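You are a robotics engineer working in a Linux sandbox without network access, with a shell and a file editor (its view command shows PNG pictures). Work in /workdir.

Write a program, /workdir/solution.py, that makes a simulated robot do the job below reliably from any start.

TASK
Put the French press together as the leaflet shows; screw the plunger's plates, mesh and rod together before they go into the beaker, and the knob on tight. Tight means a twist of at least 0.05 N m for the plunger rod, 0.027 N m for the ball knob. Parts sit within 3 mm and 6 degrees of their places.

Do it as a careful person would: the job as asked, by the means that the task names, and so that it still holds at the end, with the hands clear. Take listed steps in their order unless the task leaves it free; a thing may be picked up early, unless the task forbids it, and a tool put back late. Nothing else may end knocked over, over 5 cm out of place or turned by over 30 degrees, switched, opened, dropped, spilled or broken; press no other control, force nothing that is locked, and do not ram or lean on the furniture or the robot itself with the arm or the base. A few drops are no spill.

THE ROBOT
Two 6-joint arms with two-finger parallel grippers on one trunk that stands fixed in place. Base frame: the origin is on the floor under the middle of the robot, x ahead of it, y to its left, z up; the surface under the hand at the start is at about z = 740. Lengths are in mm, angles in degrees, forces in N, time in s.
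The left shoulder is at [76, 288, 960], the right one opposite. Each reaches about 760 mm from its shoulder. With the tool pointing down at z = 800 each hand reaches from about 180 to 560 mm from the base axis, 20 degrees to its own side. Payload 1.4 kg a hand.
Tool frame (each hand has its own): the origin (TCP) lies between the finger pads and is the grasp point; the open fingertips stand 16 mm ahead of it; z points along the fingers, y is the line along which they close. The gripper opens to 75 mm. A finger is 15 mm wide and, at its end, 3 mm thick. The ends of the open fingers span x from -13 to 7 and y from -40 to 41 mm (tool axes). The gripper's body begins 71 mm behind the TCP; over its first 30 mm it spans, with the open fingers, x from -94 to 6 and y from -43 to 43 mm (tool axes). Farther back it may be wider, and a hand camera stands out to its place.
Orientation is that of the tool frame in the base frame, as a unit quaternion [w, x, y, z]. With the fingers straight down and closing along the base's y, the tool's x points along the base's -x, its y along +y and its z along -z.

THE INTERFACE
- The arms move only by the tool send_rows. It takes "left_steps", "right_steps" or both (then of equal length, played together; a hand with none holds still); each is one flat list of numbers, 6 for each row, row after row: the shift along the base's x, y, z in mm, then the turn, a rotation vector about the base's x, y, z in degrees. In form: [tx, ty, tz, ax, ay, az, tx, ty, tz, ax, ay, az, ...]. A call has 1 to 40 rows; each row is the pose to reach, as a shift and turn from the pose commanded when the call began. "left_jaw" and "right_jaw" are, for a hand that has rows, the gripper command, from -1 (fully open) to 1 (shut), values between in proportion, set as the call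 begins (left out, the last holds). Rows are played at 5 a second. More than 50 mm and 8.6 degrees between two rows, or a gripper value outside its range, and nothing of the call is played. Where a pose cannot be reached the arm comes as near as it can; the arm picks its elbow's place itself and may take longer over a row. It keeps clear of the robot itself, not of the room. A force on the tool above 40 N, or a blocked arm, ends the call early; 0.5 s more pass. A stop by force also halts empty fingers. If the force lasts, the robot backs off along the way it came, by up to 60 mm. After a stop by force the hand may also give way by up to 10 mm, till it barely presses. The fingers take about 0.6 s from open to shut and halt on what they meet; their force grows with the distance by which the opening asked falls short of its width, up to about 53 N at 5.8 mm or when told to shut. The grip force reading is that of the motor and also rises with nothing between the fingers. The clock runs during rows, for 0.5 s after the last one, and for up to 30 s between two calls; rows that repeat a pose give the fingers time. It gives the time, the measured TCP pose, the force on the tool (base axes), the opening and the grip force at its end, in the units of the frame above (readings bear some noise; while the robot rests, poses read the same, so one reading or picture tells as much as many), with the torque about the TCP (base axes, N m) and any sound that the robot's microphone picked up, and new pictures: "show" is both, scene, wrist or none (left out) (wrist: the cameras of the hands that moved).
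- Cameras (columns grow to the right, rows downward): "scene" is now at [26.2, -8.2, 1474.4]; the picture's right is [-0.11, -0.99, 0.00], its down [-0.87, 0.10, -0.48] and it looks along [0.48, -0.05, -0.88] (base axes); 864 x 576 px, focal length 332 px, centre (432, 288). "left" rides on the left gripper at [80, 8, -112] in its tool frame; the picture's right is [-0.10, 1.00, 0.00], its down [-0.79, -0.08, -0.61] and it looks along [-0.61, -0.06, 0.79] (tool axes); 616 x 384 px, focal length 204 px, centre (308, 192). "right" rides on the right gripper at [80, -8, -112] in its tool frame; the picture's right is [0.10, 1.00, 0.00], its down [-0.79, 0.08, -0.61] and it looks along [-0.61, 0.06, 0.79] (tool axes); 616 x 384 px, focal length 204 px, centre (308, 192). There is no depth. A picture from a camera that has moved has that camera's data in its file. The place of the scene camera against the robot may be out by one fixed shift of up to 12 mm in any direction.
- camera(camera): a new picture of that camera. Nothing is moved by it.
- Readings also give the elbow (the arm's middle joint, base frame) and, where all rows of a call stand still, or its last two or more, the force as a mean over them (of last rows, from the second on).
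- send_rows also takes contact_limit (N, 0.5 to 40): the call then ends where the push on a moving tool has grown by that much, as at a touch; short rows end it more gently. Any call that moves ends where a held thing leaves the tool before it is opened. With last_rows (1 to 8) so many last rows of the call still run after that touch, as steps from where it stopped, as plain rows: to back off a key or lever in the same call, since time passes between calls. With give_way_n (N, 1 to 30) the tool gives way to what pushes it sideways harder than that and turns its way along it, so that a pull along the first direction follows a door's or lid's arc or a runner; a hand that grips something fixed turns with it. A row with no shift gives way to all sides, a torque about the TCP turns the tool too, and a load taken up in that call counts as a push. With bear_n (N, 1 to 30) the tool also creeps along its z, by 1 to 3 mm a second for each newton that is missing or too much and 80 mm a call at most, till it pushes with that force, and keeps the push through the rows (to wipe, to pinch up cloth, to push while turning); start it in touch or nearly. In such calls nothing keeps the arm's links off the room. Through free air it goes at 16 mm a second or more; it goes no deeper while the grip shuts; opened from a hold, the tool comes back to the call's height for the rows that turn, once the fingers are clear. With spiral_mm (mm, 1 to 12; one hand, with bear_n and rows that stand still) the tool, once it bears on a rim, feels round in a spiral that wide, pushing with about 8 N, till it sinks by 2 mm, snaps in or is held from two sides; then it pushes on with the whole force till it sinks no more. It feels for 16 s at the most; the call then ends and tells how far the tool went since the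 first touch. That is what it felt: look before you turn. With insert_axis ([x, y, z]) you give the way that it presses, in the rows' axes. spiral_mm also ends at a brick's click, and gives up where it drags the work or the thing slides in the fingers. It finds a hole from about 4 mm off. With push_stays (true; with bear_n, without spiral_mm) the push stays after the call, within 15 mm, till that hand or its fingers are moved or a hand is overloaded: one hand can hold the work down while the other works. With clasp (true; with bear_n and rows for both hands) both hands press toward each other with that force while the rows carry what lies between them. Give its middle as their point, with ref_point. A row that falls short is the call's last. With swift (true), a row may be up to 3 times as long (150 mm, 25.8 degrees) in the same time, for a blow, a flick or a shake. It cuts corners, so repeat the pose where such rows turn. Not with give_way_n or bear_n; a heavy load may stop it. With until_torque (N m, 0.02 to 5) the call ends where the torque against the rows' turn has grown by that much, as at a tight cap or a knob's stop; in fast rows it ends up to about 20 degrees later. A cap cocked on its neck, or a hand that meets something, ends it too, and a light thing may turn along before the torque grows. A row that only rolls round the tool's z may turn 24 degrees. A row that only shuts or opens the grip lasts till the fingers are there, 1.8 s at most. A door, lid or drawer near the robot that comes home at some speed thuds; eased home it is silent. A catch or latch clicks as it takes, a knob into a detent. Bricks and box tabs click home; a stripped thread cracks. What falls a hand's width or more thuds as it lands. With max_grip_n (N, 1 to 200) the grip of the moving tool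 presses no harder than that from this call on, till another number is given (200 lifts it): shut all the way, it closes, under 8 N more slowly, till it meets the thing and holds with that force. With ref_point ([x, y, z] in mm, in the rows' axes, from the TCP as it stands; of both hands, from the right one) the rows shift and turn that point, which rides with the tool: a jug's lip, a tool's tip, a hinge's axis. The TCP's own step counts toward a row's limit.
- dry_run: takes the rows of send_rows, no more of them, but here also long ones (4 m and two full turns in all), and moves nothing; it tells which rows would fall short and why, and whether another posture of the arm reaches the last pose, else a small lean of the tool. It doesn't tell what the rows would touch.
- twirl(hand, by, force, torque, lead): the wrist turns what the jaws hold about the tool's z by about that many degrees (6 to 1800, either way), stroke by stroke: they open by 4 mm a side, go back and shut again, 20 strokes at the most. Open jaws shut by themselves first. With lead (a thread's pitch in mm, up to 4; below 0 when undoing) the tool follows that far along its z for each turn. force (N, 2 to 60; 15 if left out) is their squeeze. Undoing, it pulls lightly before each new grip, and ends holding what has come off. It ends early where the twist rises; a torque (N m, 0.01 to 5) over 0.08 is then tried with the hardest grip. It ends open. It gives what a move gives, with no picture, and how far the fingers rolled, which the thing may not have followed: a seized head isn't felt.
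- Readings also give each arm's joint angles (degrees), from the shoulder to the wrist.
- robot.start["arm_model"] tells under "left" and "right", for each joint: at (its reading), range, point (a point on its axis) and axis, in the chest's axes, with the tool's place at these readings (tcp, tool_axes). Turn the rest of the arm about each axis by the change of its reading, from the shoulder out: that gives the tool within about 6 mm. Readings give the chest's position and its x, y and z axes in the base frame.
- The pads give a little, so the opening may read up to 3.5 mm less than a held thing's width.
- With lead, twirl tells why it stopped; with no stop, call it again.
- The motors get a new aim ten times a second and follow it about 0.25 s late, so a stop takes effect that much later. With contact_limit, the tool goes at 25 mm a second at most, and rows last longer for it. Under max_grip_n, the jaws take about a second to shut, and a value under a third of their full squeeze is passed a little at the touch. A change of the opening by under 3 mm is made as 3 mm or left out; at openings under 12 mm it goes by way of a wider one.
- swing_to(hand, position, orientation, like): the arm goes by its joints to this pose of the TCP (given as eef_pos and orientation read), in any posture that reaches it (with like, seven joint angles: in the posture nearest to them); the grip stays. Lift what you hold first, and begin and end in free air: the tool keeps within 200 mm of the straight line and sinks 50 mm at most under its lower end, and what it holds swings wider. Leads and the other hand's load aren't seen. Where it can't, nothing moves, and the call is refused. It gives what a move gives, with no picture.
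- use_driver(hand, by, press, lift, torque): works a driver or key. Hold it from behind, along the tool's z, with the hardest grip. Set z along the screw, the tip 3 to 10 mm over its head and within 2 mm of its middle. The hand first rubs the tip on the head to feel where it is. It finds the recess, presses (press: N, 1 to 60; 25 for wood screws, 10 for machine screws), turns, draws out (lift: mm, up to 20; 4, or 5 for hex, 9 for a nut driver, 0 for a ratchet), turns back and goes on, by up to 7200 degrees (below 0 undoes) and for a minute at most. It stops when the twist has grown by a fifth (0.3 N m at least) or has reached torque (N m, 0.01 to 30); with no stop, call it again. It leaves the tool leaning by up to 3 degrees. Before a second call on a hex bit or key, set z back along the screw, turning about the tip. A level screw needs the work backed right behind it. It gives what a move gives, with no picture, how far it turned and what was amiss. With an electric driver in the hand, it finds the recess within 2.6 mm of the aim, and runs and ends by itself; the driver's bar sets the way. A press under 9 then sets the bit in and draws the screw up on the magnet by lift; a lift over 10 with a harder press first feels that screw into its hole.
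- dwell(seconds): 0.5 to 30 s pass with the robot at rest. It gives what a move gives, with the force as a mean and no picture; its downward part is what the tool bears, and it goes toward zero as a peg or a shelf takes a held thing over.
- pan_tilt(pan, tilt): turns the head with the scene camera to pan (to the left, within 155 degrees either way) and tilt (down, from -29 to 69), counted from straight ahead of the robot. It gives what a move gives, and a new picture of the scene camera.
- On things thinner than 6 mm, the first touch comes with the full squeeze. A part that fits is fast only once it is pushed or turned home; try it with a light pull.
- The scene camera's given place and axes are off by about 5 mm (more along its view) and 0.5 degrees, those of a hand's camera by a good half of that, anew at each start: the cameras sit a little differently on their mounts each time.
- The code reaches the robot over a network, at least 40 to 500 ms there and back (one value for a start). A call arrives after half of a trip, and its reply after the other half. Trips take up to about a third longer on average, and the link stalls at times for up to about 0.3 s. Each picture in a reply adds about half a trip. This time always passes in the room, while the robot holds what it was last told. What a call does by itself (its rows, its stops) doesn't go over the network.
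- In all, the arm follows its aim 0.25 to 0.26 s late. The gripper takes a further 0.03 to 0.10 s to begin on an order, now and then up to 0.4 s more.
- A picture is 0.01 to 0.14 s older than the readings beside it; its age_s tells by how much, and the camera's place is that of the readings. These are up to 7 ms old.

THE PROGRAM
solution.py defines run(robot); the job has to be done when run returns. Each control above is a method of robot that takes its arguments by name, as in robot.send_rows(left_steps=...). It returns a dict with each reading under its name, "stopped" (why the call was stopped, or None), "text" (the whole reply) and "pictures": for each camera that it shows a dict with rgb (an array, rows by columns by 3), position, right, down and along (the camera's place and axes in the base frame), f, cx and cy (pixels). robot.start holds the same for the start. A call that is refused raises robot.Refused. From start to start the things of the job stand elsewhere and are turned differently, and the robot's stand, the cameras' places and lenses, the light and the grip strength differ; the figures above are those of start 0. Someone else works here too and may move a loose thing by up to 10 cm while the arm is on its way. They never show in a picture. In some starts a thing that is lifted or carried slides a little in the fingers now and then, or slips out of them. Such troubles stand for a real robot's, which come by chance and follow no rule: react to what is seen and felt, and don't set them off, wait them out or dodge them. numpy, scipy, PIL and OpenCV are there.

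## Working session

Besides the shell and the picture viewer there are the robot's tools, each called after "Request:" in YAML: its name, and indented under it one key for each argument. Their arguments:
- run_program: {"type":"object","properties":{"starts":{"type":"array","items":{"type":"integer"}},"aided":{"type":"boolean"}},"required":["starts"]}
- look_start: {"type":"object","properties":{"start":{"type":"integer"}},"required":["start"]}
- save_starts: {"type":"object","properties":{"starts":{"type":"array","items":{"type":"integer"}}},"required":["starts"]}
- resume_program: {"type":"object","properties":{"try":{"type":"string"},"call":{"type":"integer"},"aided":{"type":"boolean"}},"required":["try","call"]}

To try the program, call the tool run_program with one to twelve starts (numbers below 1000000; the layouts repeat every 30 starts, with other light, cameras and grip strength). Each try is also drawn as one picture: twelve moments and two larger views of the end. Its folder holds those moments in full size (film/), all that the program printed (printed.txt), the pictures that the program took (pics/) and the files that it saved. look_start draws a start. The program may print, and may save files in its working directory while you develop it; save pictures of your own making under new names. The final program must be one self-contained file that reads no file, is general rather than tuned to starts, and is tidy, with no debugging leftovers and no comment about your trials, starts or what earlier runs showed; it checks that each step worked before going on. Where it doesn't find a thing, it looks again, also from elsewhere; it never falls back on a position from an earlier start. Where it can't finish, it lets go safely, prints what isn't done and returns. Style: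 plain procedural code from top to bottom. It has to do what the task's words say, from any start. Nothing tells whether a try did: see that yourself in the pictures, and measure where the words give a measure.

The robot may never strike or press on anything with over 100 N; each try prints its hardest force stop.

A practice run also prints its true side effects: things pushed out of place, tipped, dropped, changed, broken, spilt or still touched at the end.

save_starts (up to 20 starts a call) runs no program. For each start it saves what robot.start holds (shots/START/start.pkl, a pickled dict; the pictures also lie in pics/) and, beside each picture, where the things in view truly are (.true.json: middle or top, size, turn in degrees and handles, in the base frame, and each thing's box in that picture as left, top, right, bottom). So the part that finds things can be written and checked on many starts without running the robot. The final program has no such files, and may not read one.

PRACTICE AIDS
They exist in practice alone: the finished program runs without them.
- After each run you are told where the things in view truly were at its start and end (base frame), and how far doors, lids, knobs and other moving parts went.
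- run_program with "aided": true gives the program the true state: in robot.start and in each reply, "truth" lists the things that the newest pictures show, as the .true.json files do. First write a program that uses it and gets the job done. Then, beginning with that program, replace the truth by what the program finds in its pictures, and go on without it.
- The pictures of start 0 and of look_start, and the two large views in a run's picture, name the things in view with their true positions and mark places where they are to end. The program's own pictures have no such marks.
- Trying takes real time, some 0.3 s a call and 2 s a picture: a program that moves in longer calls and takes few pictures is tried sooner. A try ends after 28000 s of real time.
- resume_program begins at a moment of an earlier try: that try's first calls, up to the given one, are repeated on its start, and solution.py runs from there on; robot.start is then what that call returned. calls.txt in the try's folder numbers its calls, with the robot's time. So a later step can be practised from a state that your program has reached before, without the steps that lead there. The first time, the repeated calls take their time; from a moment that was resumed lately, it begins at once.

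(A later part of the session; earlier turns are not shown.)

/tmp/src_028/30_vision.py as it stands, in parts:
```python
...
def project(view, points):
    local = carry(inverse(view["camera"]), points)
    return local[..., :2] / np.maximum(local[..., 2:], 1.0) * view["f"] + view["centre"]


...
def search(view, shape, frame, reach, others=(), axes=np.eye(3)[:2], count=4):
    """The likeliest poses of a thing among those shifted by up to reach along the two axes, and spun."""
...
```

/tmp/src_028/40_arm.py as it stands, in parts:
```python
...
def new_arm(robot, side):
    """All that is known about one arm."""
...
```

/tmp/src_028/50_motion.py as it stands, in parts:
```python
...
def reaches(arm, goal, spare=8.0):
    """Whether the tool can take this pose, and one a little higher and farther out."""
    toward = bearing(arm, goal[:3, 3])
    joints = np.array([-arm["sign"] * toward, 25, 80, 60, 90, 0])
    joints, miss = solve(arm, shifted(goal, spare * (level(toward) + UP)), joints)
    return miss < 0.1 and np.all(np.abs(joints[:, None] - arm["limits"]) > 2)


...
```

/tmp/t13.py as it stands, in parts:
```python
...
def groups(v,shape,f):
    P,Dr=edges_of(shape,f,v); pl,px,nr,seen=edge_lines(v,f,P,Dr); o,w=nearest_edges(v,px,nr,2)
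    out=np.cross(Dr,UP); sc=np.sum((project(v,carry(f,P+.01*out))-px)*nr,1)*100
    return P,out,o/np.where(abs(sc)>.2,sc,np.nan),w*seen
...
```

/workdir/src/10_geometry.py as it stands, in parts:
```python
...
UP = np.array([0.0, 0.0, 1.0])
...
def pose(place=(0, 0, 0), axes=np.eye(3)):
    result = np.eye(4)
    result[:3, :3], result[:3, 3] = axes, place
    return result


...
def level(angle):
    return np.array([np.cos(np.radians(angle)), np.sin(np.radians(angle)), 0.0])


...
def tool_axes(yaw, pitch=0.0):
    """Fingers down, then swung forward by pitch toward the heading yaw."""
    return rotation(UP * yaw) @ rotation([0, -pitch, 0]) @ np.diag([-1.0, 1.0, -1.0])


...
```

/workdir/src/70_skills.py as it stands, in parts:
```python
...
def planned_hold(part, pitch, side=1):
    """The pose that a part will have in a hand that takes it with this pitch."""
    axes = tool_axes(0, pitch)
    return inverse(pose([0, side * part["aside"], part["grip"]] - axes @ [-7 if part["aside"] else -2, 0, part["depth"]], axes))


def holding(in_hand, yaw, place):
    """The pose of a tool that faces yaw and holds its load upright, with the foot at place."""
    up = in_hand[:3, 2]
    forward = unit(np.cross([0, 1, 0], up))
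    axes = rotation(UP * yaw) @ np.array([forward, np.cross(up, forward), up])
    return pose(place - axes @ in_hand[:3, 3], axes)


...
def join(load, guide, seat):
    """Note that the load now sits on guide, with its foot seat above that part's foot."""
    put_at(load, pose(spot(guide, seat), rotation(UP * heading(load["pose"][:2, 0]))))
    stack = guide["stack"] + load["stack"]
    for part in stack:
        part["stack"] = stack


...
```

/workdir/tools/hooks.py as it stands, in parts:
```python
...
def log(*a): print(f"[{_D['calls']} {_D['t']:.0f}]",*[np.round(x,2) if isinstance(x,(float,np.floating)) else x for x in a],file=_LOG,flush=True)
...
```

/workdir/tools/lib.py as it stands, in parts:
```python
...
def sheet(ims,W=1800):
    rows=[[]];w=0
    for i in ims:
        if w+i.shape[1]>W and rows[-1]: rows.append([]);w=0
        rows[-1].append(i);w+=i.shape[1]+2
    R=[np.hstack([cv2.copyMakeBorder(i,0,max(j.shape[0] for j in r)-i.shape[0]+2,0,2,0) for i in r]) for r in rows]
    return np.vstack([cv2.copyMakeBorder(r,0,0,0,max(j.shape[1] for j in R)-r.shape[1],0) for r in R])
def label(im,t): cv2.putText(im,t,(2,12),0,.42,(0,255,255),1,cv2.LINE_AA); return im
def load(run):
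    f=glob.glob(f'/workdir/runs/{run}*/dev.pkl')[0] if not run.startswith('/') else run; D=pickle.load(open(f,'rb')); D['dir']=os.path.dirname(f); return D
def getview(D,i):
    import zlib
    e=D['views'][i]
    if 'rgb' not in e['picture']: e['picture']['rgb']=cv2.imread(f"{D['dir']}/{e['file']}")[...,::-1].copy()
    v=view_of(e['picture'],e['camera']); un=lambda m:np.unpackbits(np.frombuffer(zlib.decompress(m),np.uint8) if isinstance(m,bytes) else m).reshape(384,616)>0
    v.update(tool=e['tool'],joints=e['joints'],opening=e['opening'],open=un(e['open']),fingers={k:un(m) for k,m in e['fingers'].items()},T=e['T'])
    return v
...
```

Request:
run_program:
  starts: [60,61,62,63,64,65,69,71,72,76]
  aided: true

```text
start 60: the program ran to its end; ended at 377 s after 181 calls; force stops 0; side effects: none; picture: runs/030_start60/film.png
truly, at the start (base frame, mm): copper frame middle [453.0, -30.0, 789.0], turned 11.0 degrees; glass beaker middle [469.0, -290.0, 806.0], turned -84.0 degrees; bottom plate middle [331.0, 288.0, 759.0], turned -91.0 degrees; mesh disc middle [420.0, 286.0, 757.0], turned -91.0 degrees; spring plate middle [418.0, 196.0, 759.0], turned -91.0 degrees; strainer collar middle [459.0, -195.0, 756.0], turned -84.0 degrees; copper lid middle [374.0, -300.0, 757.0], turned -84.0 degrees; plunger rod middle [328.0, 198.0, 821.0], turned -91.0 degrees; ball knob middle [363.0, -205.0, 757.0], turned -84.0 degrees; blue tray middle [374.0, 242.0, 752.0], turned -91.0 degrees; teal tray middle [416.0, -247.0, 747.0], turned -84.0 degrees
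truly, at the end (base frame, mm): copper frame middle [322.0, -11.0, 789.0], turned 22.0 degrees; glass beaker middle [242.0, 110.0, 770.0], turned 22.0 degrees; bottom plate middle [330.0, 288.0, 759.0], turned -91.0 degrees; mesh disc middle [393.0, 287.0, 752.0], turned -93.0 degrees; spring plate middle [430.0, 198.0, 760.0], turned -99.0 degrees; strainer collar middle [341.0, 100.0, 752.0], turned 11.0 degrees; copper lid middle [378.0, 202.0, 757.0], turned 102.0 degrees; plunger rod middle [434.0, 244.0, 755.0], turned 91.0 degrees; ball knob middle [363.0, -206.0, 757.0], turned -84.0 degrees; red napkin middle [361.0, -576.0, 756.0], its own corners [[326.0, -549.0, 741.0], [373.0, -497.0, 752.0], [459.0, -545.0, 766.0], [299.0, -672.0, 741.0]], 32% lying open; blue tray middle [374.0, 242.0, 752.0], turned -91.0 degrees; teal tray middle [416.0, -247.0, 747.0], turned -84.0 degrees

start 61: the program ran to its end; ended at 382 s after 188 calls; force stops 1, the hardest at 41 N; side effects: none; picture: runs/030_start61/film.png
truly, at the start (base frame, mm): copper frame middle [441.0, -111.0, 789.0], turned -139.0 degrees; glass beaker middle [427.0, -406.0, 806.0], turned -99.0 degrees; bottom plate middle [355.0, 190.0, 759.0], turned -90.0 degrees; mesh disc middle [445.0, 190.0, 757.0], turned -90.0 degrees; spring plate middle [445.0, 100.0, 759.0], turned -90.0 degrees; strainer collar middle [443.0, -311.0, 756.0], turned -99.0 degrees; copper lid middle [333.0, -391.0, 757.0], turned -99.0 degrees; plunger rod middle [355.0, 100.0, 821.0], turned -90.0 degrees; ball knob middle [348.0, -296.0, 757.0], turned -99.0 degrees; blue tray middle [400.0, 145.0, 752.0], turned -90.0 degrees; teal tray middle [388.0, -351.0, 747.0], turned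 -99.0 degrees
truly, at the end (base frame, mm): copper frame middle [292.0, -39.0, 789.0], turned -117.0 degrees; glass beaker middle [427.0, -408.0, 806.0], turned -99.0 degrees; bottom plate middle [355.0, 190.0, 759.0], turned -90.0 degrees; mesh disc middle [410.0, 191.0, 751.0], turned -69.0 degrees; spring plate middle [416.0, 148.0, 747.0], turned -63.0 degrees; strainer collar middle [339.0, -126.0, 752.0], turned -72.0 degrees; copper lid middle [333.0, -391.0, 757.0], turned -99.0 degrees; plunger rod middle [370.0, 183.0, 831.0], turned -76.0 degrees; ball knob middle [292.0, -15.0, 763.0], turned -168.0 degrees; teal tray middle [388.0, -351.0, 747.0], turned -99.0 degrees; red napkin middle [361.0, -676.0, 756.0], its own corners [[326.0, -649.0, 741.0], [373.0, -597.0, 752.0], [459.0, -645.0, 766.0], [299.0, -772.0, 741.0]], 32% lying open; blue tray middle [400.0, 144.0, 752.0], turned -90.0 degrees

start 62: the program ran to its end; ended at 345 s after 181 calls; force stops 0; side effects: none; picture: runs/030_start62/film.png
truly, at the start (base frame, mm): copper frame middle [546.0, -38.0, 789.0], turned 54.0 degrees; glass beaker middle [494.0, -337.0, 806.0], turned -83.0 degrees; bottom plate middle [455.0, 240.0, 759.0], turned -90.0 degrees; mesh disc middle [545.0, 240.0, 757.0], turned -90.0 degrees; spring plate middle [545.0, 150.0, 759.0], turned -90.0 degrees; strainer collar middle [483.0, -242.0, 756.0], turned -83.0 degrees; copper lid middle [399.0, -349.0, 757.0], turned -83.0 degrees; plunger rod middle [455.0, 150.0, 821.0], turned -90.0 degrees; ball knob middle [388.0, -254.0, 757.0], turned -83.0 degrees; teal tray middle [441.0, -296.0, 747.0], turned -83.0 degrees; blue tray middle [500.0, 195.0, 752.0], turned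 -90.0 degrees
truly, at the end (base frame, mm): copper frame middle [344.0, -12.0, 789.0], turned 82.0 degrees; glass beaker middle [472.0, -5.0, 770.0], turned -64.0 degrees; bottom plate middle [455.0, 240.0, 759.0], turned -90.0 degrees; mesh disc middle [528.0, 249.0, 756.0], turned -90.0 degrees; spring plate middle [537.0, 152.0, 762.0], turned -94.0 degrees; strainer collar middle [502.0, -120.0, 752.0], turned -7.0 degrees; copper lid middle [460.0, -88.0, 760.0], turned -76.0 degrees; plunger rod middle [476.0, 211.0, 821.0], turned -81.0 degrees; ball knob middle [369.0, -93.0, 753.0], turned -59.0 degrees; red napkin middle [461.0, -626.0, 756.0], its own corners [[426.0, -599.0, 741.0], [473.0, -547.0, 752.0], [559.0, -595.0, 766.0], [399.0, -722.0, 741.0]], 32% lying open; teal tray middle [441.0, -296.0, 747.0], turned -83.0 degrees; blue tray middle [500.0, 195.0, 752.0], turned -90.0 degrees

start 63: the program ran to its end; ended at 368 s after 190 calls; force stops 0; side effects: none; picture: runs/030_start63/film.png
truly, at the start (base frame, mm): copper frame middle [407.0, -31.0, 789.0], turned 70.0 degrees; glass beaker middle [486.0, -291.0, 806.0], turned -93.0 degrees; bottom plate middle [355.0, 290.0, 759.0], turned -90.0 degrees; mesh disc middle [445.0, 290.0, 757.0], turned -90.0 degrees; spring plate middle [445.0, 200.0, 759.0], turned -90.0 degrees; strainer collar middle [492.0, -195.0, 756.0], turned -93.0 degrees; copper lid middle [390.0, -285.0, 757.0], turned -93.0 degrees; plunger rod middle [355.0, 200.0, 821.0], turned -90.0 degrees; ball knob middle [396.0, -190.0, 757.0], turned -93.0 degrees; blue tray middle [400.0, 245.0, 752.0], turned -90.0 degrees; teal tray middle [441.0, -240.0, 747.0], turned -93.0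 degrees
truly, at the end (base frame, mm): copper frame middle [306.0, -3.0, 789.0], turned 83.0 degrees; glass beaker middle [525.0, -6.0, 770.0], turned 131.0 degrees; bottom plate middle [355.0, 290.0, 759.0], turned -90.0 degrees; mesh disc middle [394.0, 293.0, 751.0], turned -84.0 degrees; spring plate middle [427.0, 228.0, 753.0], turned -78.0 degrees; strainer collar middle [319.0, -4.0, 851.0], turned -52.0 degrees; copper lid middle [359.0, -182.0, 764.0], turned -86.0 degrees; plunger rod middle [492.0, 256.0, 757.0], turned -103.0 degrees; ball knob middle [429.0, -81.0, 753.0], turned 61.0 degrees; red napkin middle [361.0, -576.0, 756.0], its own corners [[326.0, -549.0, 741.0], [373.0, -497.0, 752.0], [459.0, -544.0, 766.0], [299.0, -671.0, 741.0]], 32% lying open; blue tray middle [400.0, 245.0, 752.0], turned -90.0 degrees; teal tray middle [441.0, -240.0, 747.0], turned -93.0 degrees

start 64: the program ran to its end; ended at 379 s after 184 calls; force stops 0; side effects: press beaker on the floor; picture: runs/030_start64/film.png
truly, at the start (base frame, mm): copper frame middle [570.0, 16.0, 789.0], turned -14.0 degrees; glass beaker middle [576.0, -262.0, 806.0], turned -98.0 degrees; bottom plate middle [432.0, 341.0, 759.0], turned -90.0 degrees; mesh disc middle [522.0, 342.0, 757.0], turned -90.0 degrees; spring plate middle [522.0, 252.0, 759.0], turned -90.0 degrees; strainer collar middle [590.0, -167.0, 756.0], turned -98.0 degrees; copper lid middle [481.0, -248.0, 757.0], turned -98.0 degrees; plunger rod middle [432.0, 251.0, 821.0], turned -90.0 degrees; ball knob middle [495.0, -153.0, 757.0], turned -98.0 degrees; red napkin middle [461.0, -526.0, 756.0], its own corners [[426.0, -499.0, 741.0], [473.0, -447.0, 752.0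], [559.0, -495.0, 766.0], [399.0, -622.0, 741.0]], 32% lying open; blue tray middle [477.0, 296.0, 752.0], turned -90.0 degrees; teal tray middle [536.0, -207.0, 747.0], turned -98.0 degrees
truly, at the end (base frame, mm): copper frame middle [350.0, -21.0, 789.0], turned -19.0 degrees; glass beaker middle [497.0, -403.0, 30.0], turned -14.0 degrees; bottom plate middle [432.0, 341.0, 759.0], turned -90.0 degrees; mesh disc middle [521.0, 349.0, 760.0], turned -104.0 degrees; spring plate middle [478.0, 315.0, 747.0], turned -52.0 degrees; strainer collar middle [588.0, -167.0, 756.0], turned -95.0 degrees; plunger rod middle [538.0, 370.0, 755.0], turned 83.0 degrees; ball knob middle [559.0, -136.0, 757.0], turned 134.0 degrees; red napkin middle [461.0, -526.0, 756.0], its own corners [[426.0, -499.0, 741.0], [473.0, -447.0, 752.0], [559.0, -495.0, 766.0], [399.0, -622.0, 741.0]], 32% lying open; blue tray middle [477.0, 296.0, 752.0], turned -90.0 degrees; teal tray middle [536.0, -207.0, 747.0], turned -98.0 degrees

start 65: the program ran to its end; ended at 384 s after 183 calls; force stops 0; side effects: none; picture: runs/030_start65/film.png
truly, at the start (base frame, mm): copper frame middle [497.0, -15.0, 789.0], turned 102.0 degrees; glass beaker middle [469.0, -375.0, 806.0], turned -126.0 degrees; bottom plate middle [405.0, 240.0, 759.0], turned -90.0 degrees; mesh disc middle [495.0, 240.0, 757.0], turned -90.0 degrees; spring plate middle [495.0, 150.0, 759.0], turned -90.0 degrees; strainer collar middle [525.0, -297.0, 756.0], turned -126.0 degrees; copper lid middle [391.0, -319.0, 757.0], turned -126.0 degrees; plunger rod middle [405.0, 150.0, 821.0], turned -90.0 degrees; ball knob middle [447.0, -241.0, 757.0], turned -126.0 degrees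; red napkin middle [411.0, -626.0, 756.0], its own corners [[376.0, -599.0, 741.0], [423.0, -547.0, 752.0], [509.0, -595.0, 766.0], [349.0, -722.0, 741.0]], 32% lying open; teal tray middle [458.0, -308.0, 747.0], turned -126.0 degrees; blue tray middle [450.0, 195.0, 752.0], turned -90.0 degrees
truly, at the end (base frame, mm): copper frame middle [288.0, -9.0, 789.0], turned 125.0 degrees; glass beaker middle [520.0, -151.0, 770.0], turned 109.0 degrees; bottom plate middle [405.0, 240.0, 759.0], turned -90.0 degrees; mesh disc middle [464.0, 214.0, 751.0], turned -25.0 degrees; spring plate middle [457.0, 211.0, 747.0], turned -56.0 degrees; strainer collar middle [523.0, -296.0, 756.0], turned -126.0 degrees; copper lid middle [605.0, 4.0, 754.0], turned 52.0 degrees; plunger rod middle [389.0, 278.0, 755.0], turned -123.0 degrees; ball knob middle [444.0, -241.0, 757.0], turned -126.0 degrees; red napkin middle [411.0, -626.0, 756.0], its own corners [[376.0, -599.0, 741.0], [423.0, -547.0, 752.0], [509.0, -595.0, 766.0], [349.0, -722.0, 741.0]], 32% lying open; teal tray middle [458.0, -308.0, 747.0], turned -126.0 degrees; blue tray middle [450.0, 195.0, 752.0], turned -90.0 degrees

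start 69: the program ran to its end; ended at 376 s after 172 calls; force stops 1, the hardest at 40 N; side effects: none; picture: runs/030_start69/film.png
truly, at the start (base frame, mm): copper frame middle [513.0, -117.0, 789.0], turned -140.0 degrees; glass beaker middle [435.0, -425.0, 806.0], turned -121.0 degrees; bottom plate middle [412.0, 187.0, 759.0], turned -87.0 degrees; mesh disc middle [502.0, 191.0, 757.0], turned -87.0 degrees; spring plate middle [506.0, 101.0, 759.0], turned -87.0 degrees; strainer collar middle [484.0, -342.0, 756.0], turned -121.0 degrees; copper lid middle [353.0, -375.0, 757.0], turned -121.0 degrees; plunger rod middle [416.0, 97.0, 821.0], turned -87.0 degrees; ball knob middle [402.0, -293.0, 757.0], turned -121.0 degrees; teal tray middle [418.0, -359.0, 747.0], turned -121.0 degrees; blue tray middle [459.0, 144.0, 752.0], turned -87.0 degrees
truly, at the end (base frame, mm): copper frame middle [291.0, -41.0, 789.0], turned -116.0 degrees; glass beaker middle [427.0, -430.0, 806.0], turned -105.0 degrees; bottom plate middle [412.0, 187.0, 759.0], turned -87.0 degrees; mesh disc middle [445.0, 190.0, 752.0], turned -61.0 degrees; spring plate middle [497.0, 110.0, 760.0], turned -87.0 degrees; strainer collar middle [481.0, -342.0, 756.0], turned -121.0 degrees; copper lid middle [353.0, -375.0, 757.0], turned -121.0 degrees; plunger rod middle [433.0, 157.0, 821.0], turned -79.0 degrees; ball knob middle [301.0, -31.0, 763.0], turned 48.0 degrees; teal tray middle [419.0, -359.0, 747.0], turned -121.0 degrees; red napkin middle [411.0, -676.0, 756.0], its own corners [[376.0, -649.0, 741.0], [423.0, -597.0, 752.0], [509.0, -645.0, 766.0], [349.0, -772.0, 741.0]], 32% lying open

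start 71: the program ran to its end; ended at 460 s after 224 calls; force stops 0; side effects: none; picture: runs/030_start71/film.png
truly, at the start (base frame, mm): copper frame middle [606.0, -9.0, 789.0], turned -118.0 degrees; glass beaker middle [598.0, -303.0, 806.0], turned -90.0 degrees; bottom plate middle [492.0, 289.0, 759.0], turned -88.0 degrees; mesh disc middle [582.0, 291.0, 757.0], turned -88.0 degrees; spring plate middle [585.0, 201.0, 759.0], turned -88.0 degrees; strainer collar middle [598.0, -207.0, 756.0], turned -90.0 degrees; copper lid middle [502.0, -303.0, 757.0], turned -90.0 degrees; plunger rod middle [495.0, 199.0, 821.0], turned -88.0 degrees; ball knob middle [502.0, -207.0, 757.0], turned -90.0 degrees; red napkin middle [511.0, -576.0, 756.0], its own corners [[476.0, -549.0, 741.0], [523.0, -497.0, 752.0], [609.0, -544.0, 766.0], [449.0, -671.0, 741.0]], 32% lying open; teal tray middle [550.0, -255.0, 747.0], turned -90.0 degrees; blue tray middle [538.0, 245.0, 752.0], turned -88.0 degrees
truly, at the end (base frame, mm): copper frame middle [369.0, -28.0, 789.0], turned -148.0 degrees; glass beaker middle [600.0, -298.0, 806.0], turned -88.0 degrees; bottom plate middle [492.0, 288.0, 759.0], turned -88.0 degrees; mesh disc middle [583.0, 292.0, 757.0], turned -86.0 degrees; spring plate middle [584.0, 201.0, 759.0], turned -87.0 degrees; strainer collar middle [577.0, 100.0, 752.0], turned -49.0 degrees; copper lid middle [503.0, -303.0, 757.0], turned -90.0 degrees; plunger rod middle [527.0, 284.0, 821.0], turned -77.0 degrees; ball knob middle [569.0, -185.0, 757.0], turned -76.0 degrees; red napkin middle [511.0, -576.0, 756.0], its own corners [[476.0, -549.0, 741.0], [523.0, -497.0, 752.0], [609.0, -544.0, 766.0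], [449.0, -671.0, 741.0]], 32% lying open; blue tray middle [538.0, 245.0, 752.0], turned -88.0 degrees; teal tray middle [551.0, -255.0, 747.0], turned -90.0 degrees

start 72: the program ran to its end; ended at 332 s after 176 calls; force stops 0; side effects: none; picture: runs/030_start72/film.png
truly, at the start (base frame, mm): copper frame middle [477.0, -176.0, 789.0], turned -55.0 degrees; glass beaker middle [442.0, -436.0, 806.0], turned -89.0 degrees; bottom plate middle [405.0, 140.0, 759.0], turned -90.0 degrees; mesh disc middle [495.0, 140.0, 757.0], turned -90.0 degrees; spring plate middle [495.0, 50.0, 759.0], turned -90.0 degrees; strainer collar middle [440.0, -340.0, 756.0], turned -89.0 degrees; copper lid middle [346.0, -438.0, 757.0], turned -89.0 degrees; plunger rod middle [405.0, 50.0, 821.0], turned -90.0 degrees; ball knob middle [344.0, -342.0, 757.0], turned -89.0 degrees; blue tray middle [450.0, 95.0, 752.0], turned -90.0 degrees; teal tray middle [393.0, -389.0, 747.0], turned -89.0 degrees
truly, at the end (base frame, mm): copper frame middle [316.0, -46.0, 789.0], turned -28.0 degrees; glass beaker middle [467.0, -518.0, 779.0], turned 179.0 degrees; bottom plate middle [405.0, 140.0, 759.0], turned -90.0 degrees; mesh disc middle [501.0, 103.0, 755.0], turned 87.0 degrees; spring plate middle [488.0, 55.0, 762.0], turned -99.0 degrees; strainer collar middle [435.0, -349.0, 756.0], turned -90.0 degrees; copper lid middle [366.0, -406.0, 757.0], turned 131.0 degrees; plunger rod middle [520.0, 108.0, 755.0], turned -102.0 degrees; ball knob middle [392.0, -343.0, 757.0], turned -152.0 degrees; teal tray middle [389.0, -386.0, 747.0], turned -91.0 degrees; red napkin middle [411.0, -726.0, 756.0], its own corners [[376.0,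 -699.0, 741.0], [423.0, -647.0, 752.0], [509.0, -695.0, 766.0], [349.0, -822.0, 741.0]], 32% lying open

start 76: the program ran to its end; ended at 369 s after 178 calls; force stops 0; side effects: none; picture: runs/030_start76/film.png
truly, at the start (base frame, mm): copper frame middle [568.0, 74.0, 789.0], turned 113.0 degrees; glass beaker middle [569.0, -238.0, 806.0], turned -92.0 degrees; bottom plate middle [475.0, 342.0, 759.0], turned -92.0 degrees; mesh disc middle [565.0, 339.0, 757.0], turned -92.0 degrees; spring plate middle [562.0, 249.0, 759.0], turned -92.0 degrees; strainer collar middle [572.0, -142.0, 756.0], turned -92.0 degrees; copper lid middle [473.0, -235.0, 757.0], turned -92.0 degrees; plunger rod middle [472.0, 252.0, 821.0], turned -92.0 degrees; ball knob middle [476.0, -139.0, 757.0], turned -92.0 degrees; red napkin middle [461.0, -526.0, 756.0], its own corners [[426.0, -499.0, 741.0], [473.0, -447.0, 752.0], [559.0, -494.0, 766.0], [399.0, -621.0, 741.0]], 32% lying open; teal tray middle [522.0, -189.0, 747.0], turned -92.0 degrees; blue tray middle [518.0, 295.0, 752.0], turned -92.0 degrees
truly, at the end (base frame, mm): copper frame middle [332.0, -2.0, 789.0], turned 106.0 degrees; glass beaker middle [659.0, -204.0, 778.0], turned -90.0 degrees; bottom plate middle [475.0, 342.0, 759.0], turned -92.0 degrees; mesh disc middle [555.0, 349.0, 758.0], turned -103.0 degrees; spring plate middle [550.0, 264.0, 758.0], turned -82.0 degrees; strainer collar middle [572.0, -136.0, 756.0], turned -87.0 degrees; copper lid middle [470.0, -236.0, 757.0], turned -97.0 degrees; plunger rod middle [585.0, 393.0, 757.0], turned -63.0 degrees; ball knob middle [471.0, -140.0, 757.0], turned -91.0 degrees; red napkin middle [461.0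, -526.0, 756.0], its own corners [[426.0, -499.0, 741.0], [473.0, -447.0, 752.0], [559.0, -494.0, 766.0], [399.0, -621.0, 741.0]], 32% lying open; blue tray middle [518.0, 295.0, 752.0], turned -92.0 degrees; teal tray middle [522.0, -189.0, 747.0], turned -92.0 degrees
```

```bash
cd /workdir; python3 - <<'E'
import glob,re,collections
R=collections.defaultdict(list)
for r in sorted(glob.glob('runs/030_*')):
    d=None
    for l in open(r+'/log.txt'):
        m=re.search(r'DROP at \[\s*(\S+)\s+(\S+)\s+(\S+)\s*\]',l)
        if m: d=[float(x) for x in m.groups()]
        m=re.search(r'OUT (.*?) (forced|the ).*\| (\S+) (\S+) (\S+) t(\S+)',l)
        if m:
            if m.group(2)=='forced':
                p=[float(x) for x in m.groups()[2:5]]
                R[m.group(1)].append((round(d[2]-740),f"h{d[2]-740:.0f}>t{m.group(6)} z{p[2]-740:.0f} d{((p[0]-d[0])**2+(p[1]-d[1])**2)**.5:.0f}"))
            d=None
for n,v in R.items(): print(n,' | '.join(s for _,s in sorted(v)))
E
```

```text
beaker h12>t0 z4 d1 | h12>t0 z4 d4 | h18>t0 z4 d2 | h115>t0 z98 d1 | h117>t90 z-741 d362 | h117>t98 z-12 d119 | h120>t99 z-12 d131 | h121>t90 z-9 d199 | h122>t90 z-4 d251 | h122>t90 z-7 d95
collar h20>t0 z4 d2 | h26>t0 z4 d3 | h38>t0 z4 d0 | h38>t0 z4 d3 | h67>t0 z4 d3 | h203>t8 z93 d1 | h205>t0 z98 d2 | h209>t0 z0 d91 | h210>t0 z0 d197 | h211>t0 z0 d32
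lid h207>t180 z-694 d423 | h210>t180 z4 d59 | h210>t29 z-6 d19 | h211>t180 z0 d281 | h211>t27 z-11 d94 | h212>t16 z0 d203
knob h32>t0 z4 d2 | h34>t0 z4 d1 | h68>t72 z-4 d63 | h85>t165 z0 d53 | h86>t0 z4 d3 | h181>t78 z-2 d67 | h202>t180 z10 d37 | h210>t0 z0 d1 | h210>t180 z10 d41 | h211>t130 z-8 d72
spring plate h31>t0 z16 d4 | h38>t41 z0 d7 | h50>t41 z-3 d11 | h55>t15 z2 d2 | h57>t0 z4 d3 | h65>t36 z0 d18 | h66>t0 z4 d3 | h66>t0 z4 d4 | h66>t28 z-1 d4 | h78>t34 z-2 d6
mesh h24>t0 z16 d8 | h25>t0 z16 d3 | h30>t35 z4 d11 | h40>t27 z-1 d16 | h52>t0 z16 d5 | h55>t14 z1 d5 | h56>t17 z3 d8 | h60>t18 z4 d4 | h67>t16 z3 d5
rod h50>t0 z14 d4 | h53>t87 z1 d87 | h54>t0 z4 d7 | h56>t86 z1 d92 | h58>t87 z1 d83 | h59>t0 z4 d1 | h59>t0 z4 d5 | h59>t86 z1 d111 | h59>t87 z1 d62 | h60>t85 z1 d82
```

```bash
cd /workdir
grep -h "stopped" runs/030_start6[19]/log.txt | cut -c1-200; cat > /tmp/dropviews.py <<'E'
exec(open('/workdir/tools/lib.py').read())
import re
N={'beaker':'glass beaker','collar':'strainer collar','lid':'copper lid','knob':'ball knob','spring plate':'spring plate','mesh':'mesh disc','rod':'plunger rod'}
def cases():
    for run in sorted(glob.glob('/workdir/runs/030_*')):
        D=load(os.path.basename(run))
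        for l in open(run+'/log.txt'):
            m=re.match(r'\[(\d+) \d+\] OUT (.*?) (forced|the )',l)
            if m:
                c=int(m.group(1)); ids=[i for i,v in enumerate(D['views']) if v['call']<=c][-2:]
                yield D,os.path.basename(run)[-2:],m.group(2),ids,D['views'][ids[-1]]['T'][N[m.group(2)]]
if __name__=='__main__':
    ims=[]
    for D,s,n,ids,t in cases():
        if n in sys.argv[1:] and t['tilt']>5:
            v=getview(D,ids[0]); c=project(v,np.array(t['centre'],float)); h={'knob':20,'rod':70,'beaker':70}.get(n,36); size=200
            im=cv2.warpAffine(v['image'],np.array([[2*h/size,0,c[0]-h],[0,2*h/size,c[1]-h]]),(size,size),flags=cv2.INTER_CUBIC|cv2.WARP_INVERSE_MAP)
            ims.append(label(np.ascontiguousarray((255*(np.clip(im,0,255)/255)**.75).astype(np.uint8)[::-1,::-1,::-1]),f"{s} {n[:6]} t{t['tilt']}"))
    cv2.imwrite('/workdir/view/a.png',sheet(ims,1650))
E
python3 /tmp/dropviews.py knob lid mesh "spring plate" rod beaker collar
```

```text
[117 259]    >> send_rows stopped in row 6 (right hand): the force on the tool passed its limit at 41 N (the readings are from after the stop); the commanded pose is now the measured one ['stops so fa
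[104 245]    >> send_rows stopped in row 6 (right hand): the force on the tool passed its limit at 40 N (the readings are from after the stop); the commanded pose is now the measured one ['stops so fa
```

View /workdir/view/a.png

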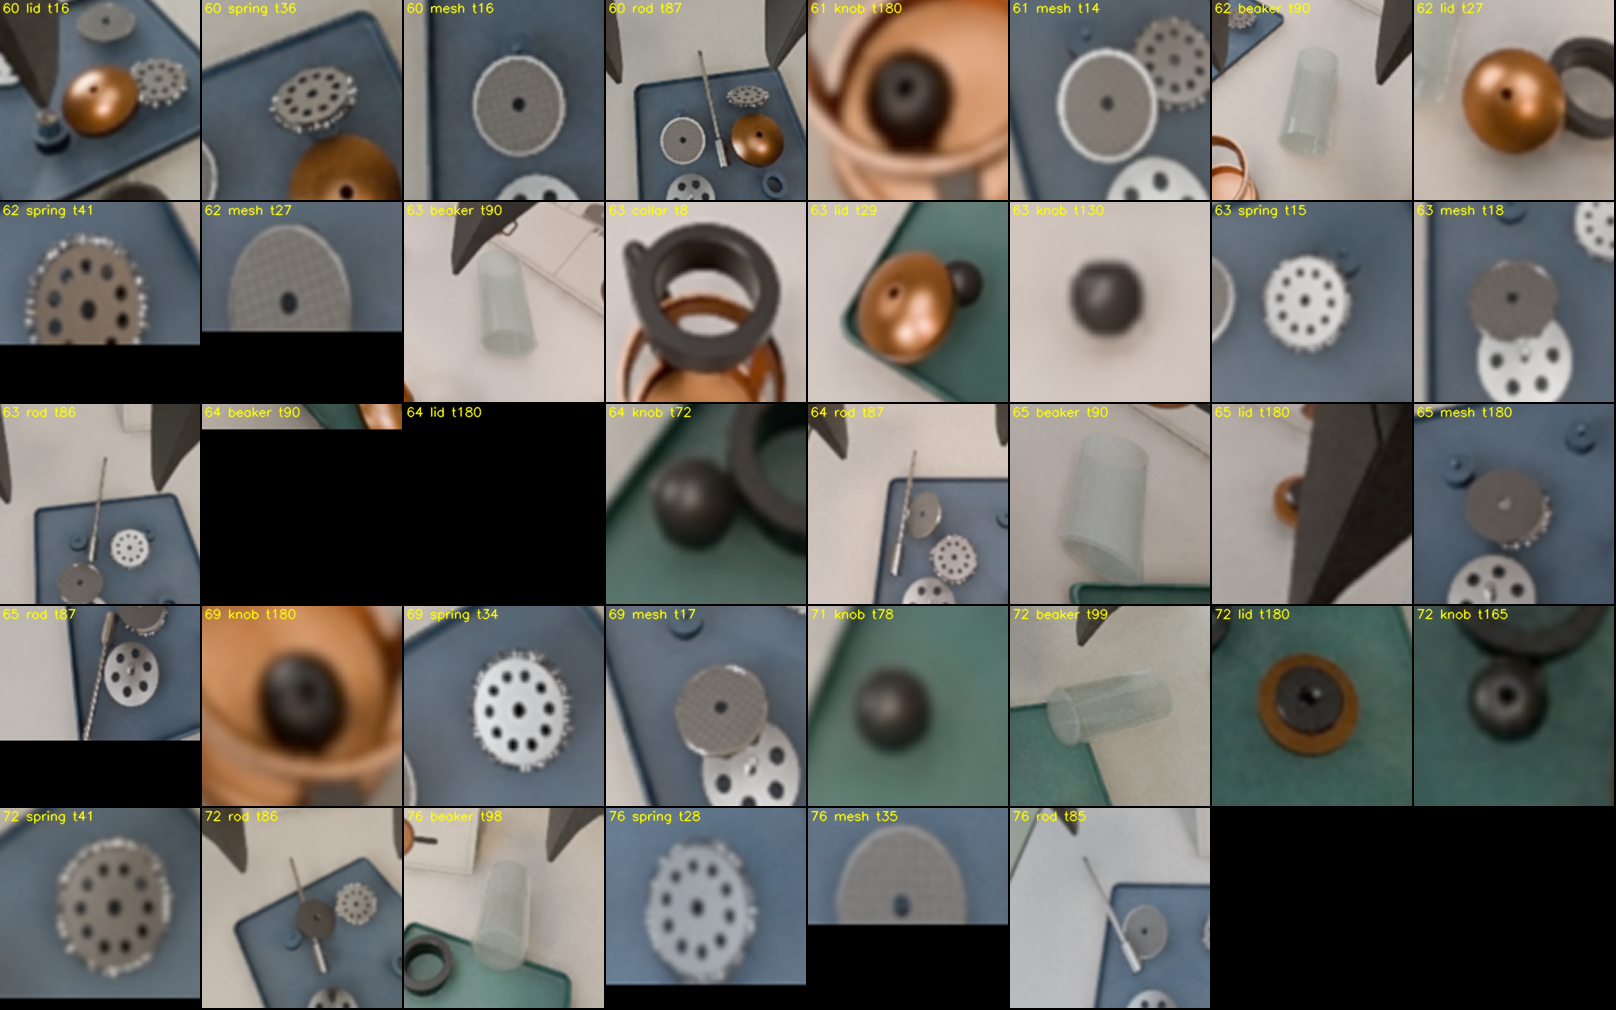

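```bash
cd /workdir && for s in 61 69; do W=200 tools/L 030_start$s | grep "passed its limit" -B9 -A3 | cut -c1-200; grep "passed its limit" runs/030_start$s/log.txt | cut -c190-700; done
```

```text
[101 225] OUT collar forced drop | 339 -126 740 t0 y-72
[101 225] best_stance pitch 0 twist 0
[102 230] v42 stand lid [331.6 -389.7 744.] m 0.66 128 y 0 dz 1 | 333 -391 744 t0 y-99
[103 231] v43 stand lid [331. -390.7 744.] m 0.76 146 y 1 dz -0.5 | 333 -391 744 t0 y-99
[109 239] v44 stand lid [329. -391.2 744.] m 0.75 145 y 1 dz 0.1 | 333 -391 744 t0 y-99
[114 251] find lid True [46,47] [331.2 -388.6 744.] | 333 -391 744 t0 y-99
[114 251] best_stance pitch 0 twist 0
[115 255] v48 stand lid [332.5 -389.1 744.] m 0.7 125 y 0 dz 1.3 | 333 -391 744 t0 y-99
[116 257] v49 stand lid [331.8 -389.4 744.] m 0.73 144 y 0 dz 0 | 333 -391 744 t0 y-99
[117 259] >> send_rows stopped in row 6 (right hand): the force on the tool passed its limit at 41 N (the readings are from after the stop); the commanded pose is now the measured one ['stops so far: 
[118 262] >> dwell None ['stops so far: 1,the hardest at 41 N']
[119 264] >> send_rows None ['stops so far: 1,the hardest at 41 N']
[120 266] >> send_rows None ['stops so far: 1,the hardest at 41 N']
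stops so far: 1, the hardest at 41 N', 'stopped in row 6 (right hand): the force on the tool passed its limit at 41 N (the readings are from after the stop); the commanded pose is now the measured one']
[90 219] v35 stand collar [485.1 -341.7 744.] m 0.52 205 y 0 dz -0.2 | 484 -342 744 t0 y-121
[91 221] v36 stand collar [484.9 -341.7 744.] m 0.43 257 y 0 dz -0.6 | 484 -342 744 t0 y-121
[93 223] v37 stand collar [484.9 -342. 744.] m 0.34 287 y 0 dz -0 | 484 -342 744 t0 y-121
[94 226] v38 held collar [484.8 -342. 744.] m 0.33 263 in [-1.2 -0.2 30.3] [-3.1 0.] lean 0.1 op 58.8 | 484 -342 744 t0 y-121
[96 229] DROP at [481.4 -342.2 777.5]
[101 237] OUT collar forced drop | 481 -342 744 t0 y-121
[101 237] best_stance pitch 0 twist 0
[102 241] v41 stand lid [352.6 -376.1 744.] m 0.66 127 y 0 dz 1.1 | 353 -375 744 t0 y-121
[103 243] v42 stand lid [352.3 -374.6 744.] m 0.71 136 y 1 dz -1 | 353 -375 744 t0 y-121
[104 245] >> send_rows stopped in row 6 (right hand): the force on the tool passed its limit at 40 N (the readings are from after the stop); the commanded pose is now the measured one ['stops so far: 
[105 248] >> dwell None ['stops so far: 1,the hardest at 40 N']
[106 251] >> send_rows None ['stops so far: 1,the hardest at 40 N']
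[107 253] >> send_rows None ['stops so far: 1,the hardest at 40 N']
stops so far: 1, the hardest at 40 N', 'stopped in row 6 (right hand): the force on the tool passed its limit at 40 N (the readings are from after the stop); the commanded pose is now the measured one']
```

```bash
cd /workdir && cat > /tmp/reach.py <<'E'
exec(open('/workdir/tools/lib.py').read())
class R: pass
r=R(); r.start=pickle.load(open('/workdir/shots/0/start.pkl','rb'))
arm=new_arm(r,'left'); print(arm['limits'].T, arm['shoulder'])
part=dict(aside=0,grip=85,depth=0)
for p in (72,66,-66,-72):
    for rad in (250,320,400,480,560):
        pl=np.r_[arm['shoulder'][:2]+rad*level(10)[:2],740]
        print(p,rad,[t for t in range(-165,181,15) if reaches(arm,holding(planned_hold(part,p),10+t,pl)) and reaches(arm,holding(planned_hold(part,p),10+t,pl+UP*60))])
for p in (0,-18,18):
  for rad in (280,400,480,520,560):
    pl=np.r_[arm['shoulder'][:2]+rad*level(0)[:2],760]
    ok=[t for t in range(-165,181,15) if reaches(arm,pose(pl+UP*60,tool_axes(t,p)))]
    print('pick',p,rad,ok if len(ok)<14 else (ok[0],ok[-1],len(ok)))
E
python3 /tmp/reach.py; for n in frame beaker mesh "spring plate" rod collar lid knob; do echo -n "$n: "; grep -h "held $n" runs/02[89]*/log.txt | grep -o "op [0-9.]*" | awk '{print $2}' | sort -n | awk '{a[NR]=$1} END{print a[1],a[int(NR*.02)+1],a[int(NR/2)],a[int(NR*.9)],a[NR]}'; done
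```

```text
[[-148.  -88.    2.  -88.    2. -118.]
 [ 173.  118.  175.   88.  178.  118.]] [ 59.88 300.02 918.9 ]
72 250 [-60, -45, 45, 60]
72 320 [-60, -45, -30, -15, 15, 30, 45, 60]
72 400 [-75, -60, -45, -30, -15, 0, 15, 30, 45, 60, 75]
72 480 [-75, -60, -45, -30, -15, 0, 15, 30, 45, 60, 75]
72 560 [-60, -45, -30, -15, 0, 15, 30, 45, 60]
66 250 [-60, -45, 45, 60]
66 320 [-75, -60, -45, -30, -15, 0, 15, 30, 45, 60, 75]
66 400 [-75, -60, -45, -30, -15, 0, 15, 30, 45, 60, 75]
66 480 [-75, -60, -45, -30, -15, 0, 15, 30, 45, 60, 75]
66 560 [-60, -45, -30, -15, 0, 15, 30, 45, 60]
-66 250 [-135, -120, -105, -90, 90, 105, 120, 135]
-66 320 [-120, -105, -90, 90, 105, 120]
-66 400 [-120, -105, 105, 120]
-66 480 [-120, 120]
-66 560 []
-72 250 [-135, -120, -105, -90, 90, 105, 120, 135]
-72 320 [-120, -105, 105, 120]
-72 400 [-120, -105, 105, 120]
-72 480 []
-72 560 []
pick 0 280 (-120, 120, 17)
pick 0 400 (-120, 120, 17)
pick 0 480 [-120, -105, -90, -75, -60, -45, 45, 60, 75, 90, 105, 120]
pick 0 520 [-120, -105, 105, 120]
pick 0 560 []
pick -18 280 (-120, 120, 17)
pick -18 400 [-120, -105, -90, -75, -60, -45, 45, 60, 75, 90, 105, 120]
pick -18 480 [-120, -105, -90, 90, 105, 120]
pick -18 520 [-120, -105, 105, 120]
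pick -18 560 [-120, 120]
pick 18 280 (-105, 105, 15)
pick 18 400 (-105, 105, 15)
pick 18 480 (-105, 105, 15)
pick 18 520 [-75, -60, -45, -30, -15, 0, 15, 30, 45, 60, 75]
pick 18 560 []
frame: 4.2 4.2 4.8 5.0 6.0
beaker: 58.5 58.5 59.4 59.7 59.8
mesh: 48.3 48.5 49.7 50.4 50.5
spring plate: 49.5 49.5 50.4 50.8 50.8
rod: 4.5 4.5 4.6 4.9 5.0
collar: 57.3 57.3 58.3 58.9 59.1
lid: 56.5 56.5 58.4 59.1 59.1
knob: 25.8 25.9 26.0 26.4 29.0
```

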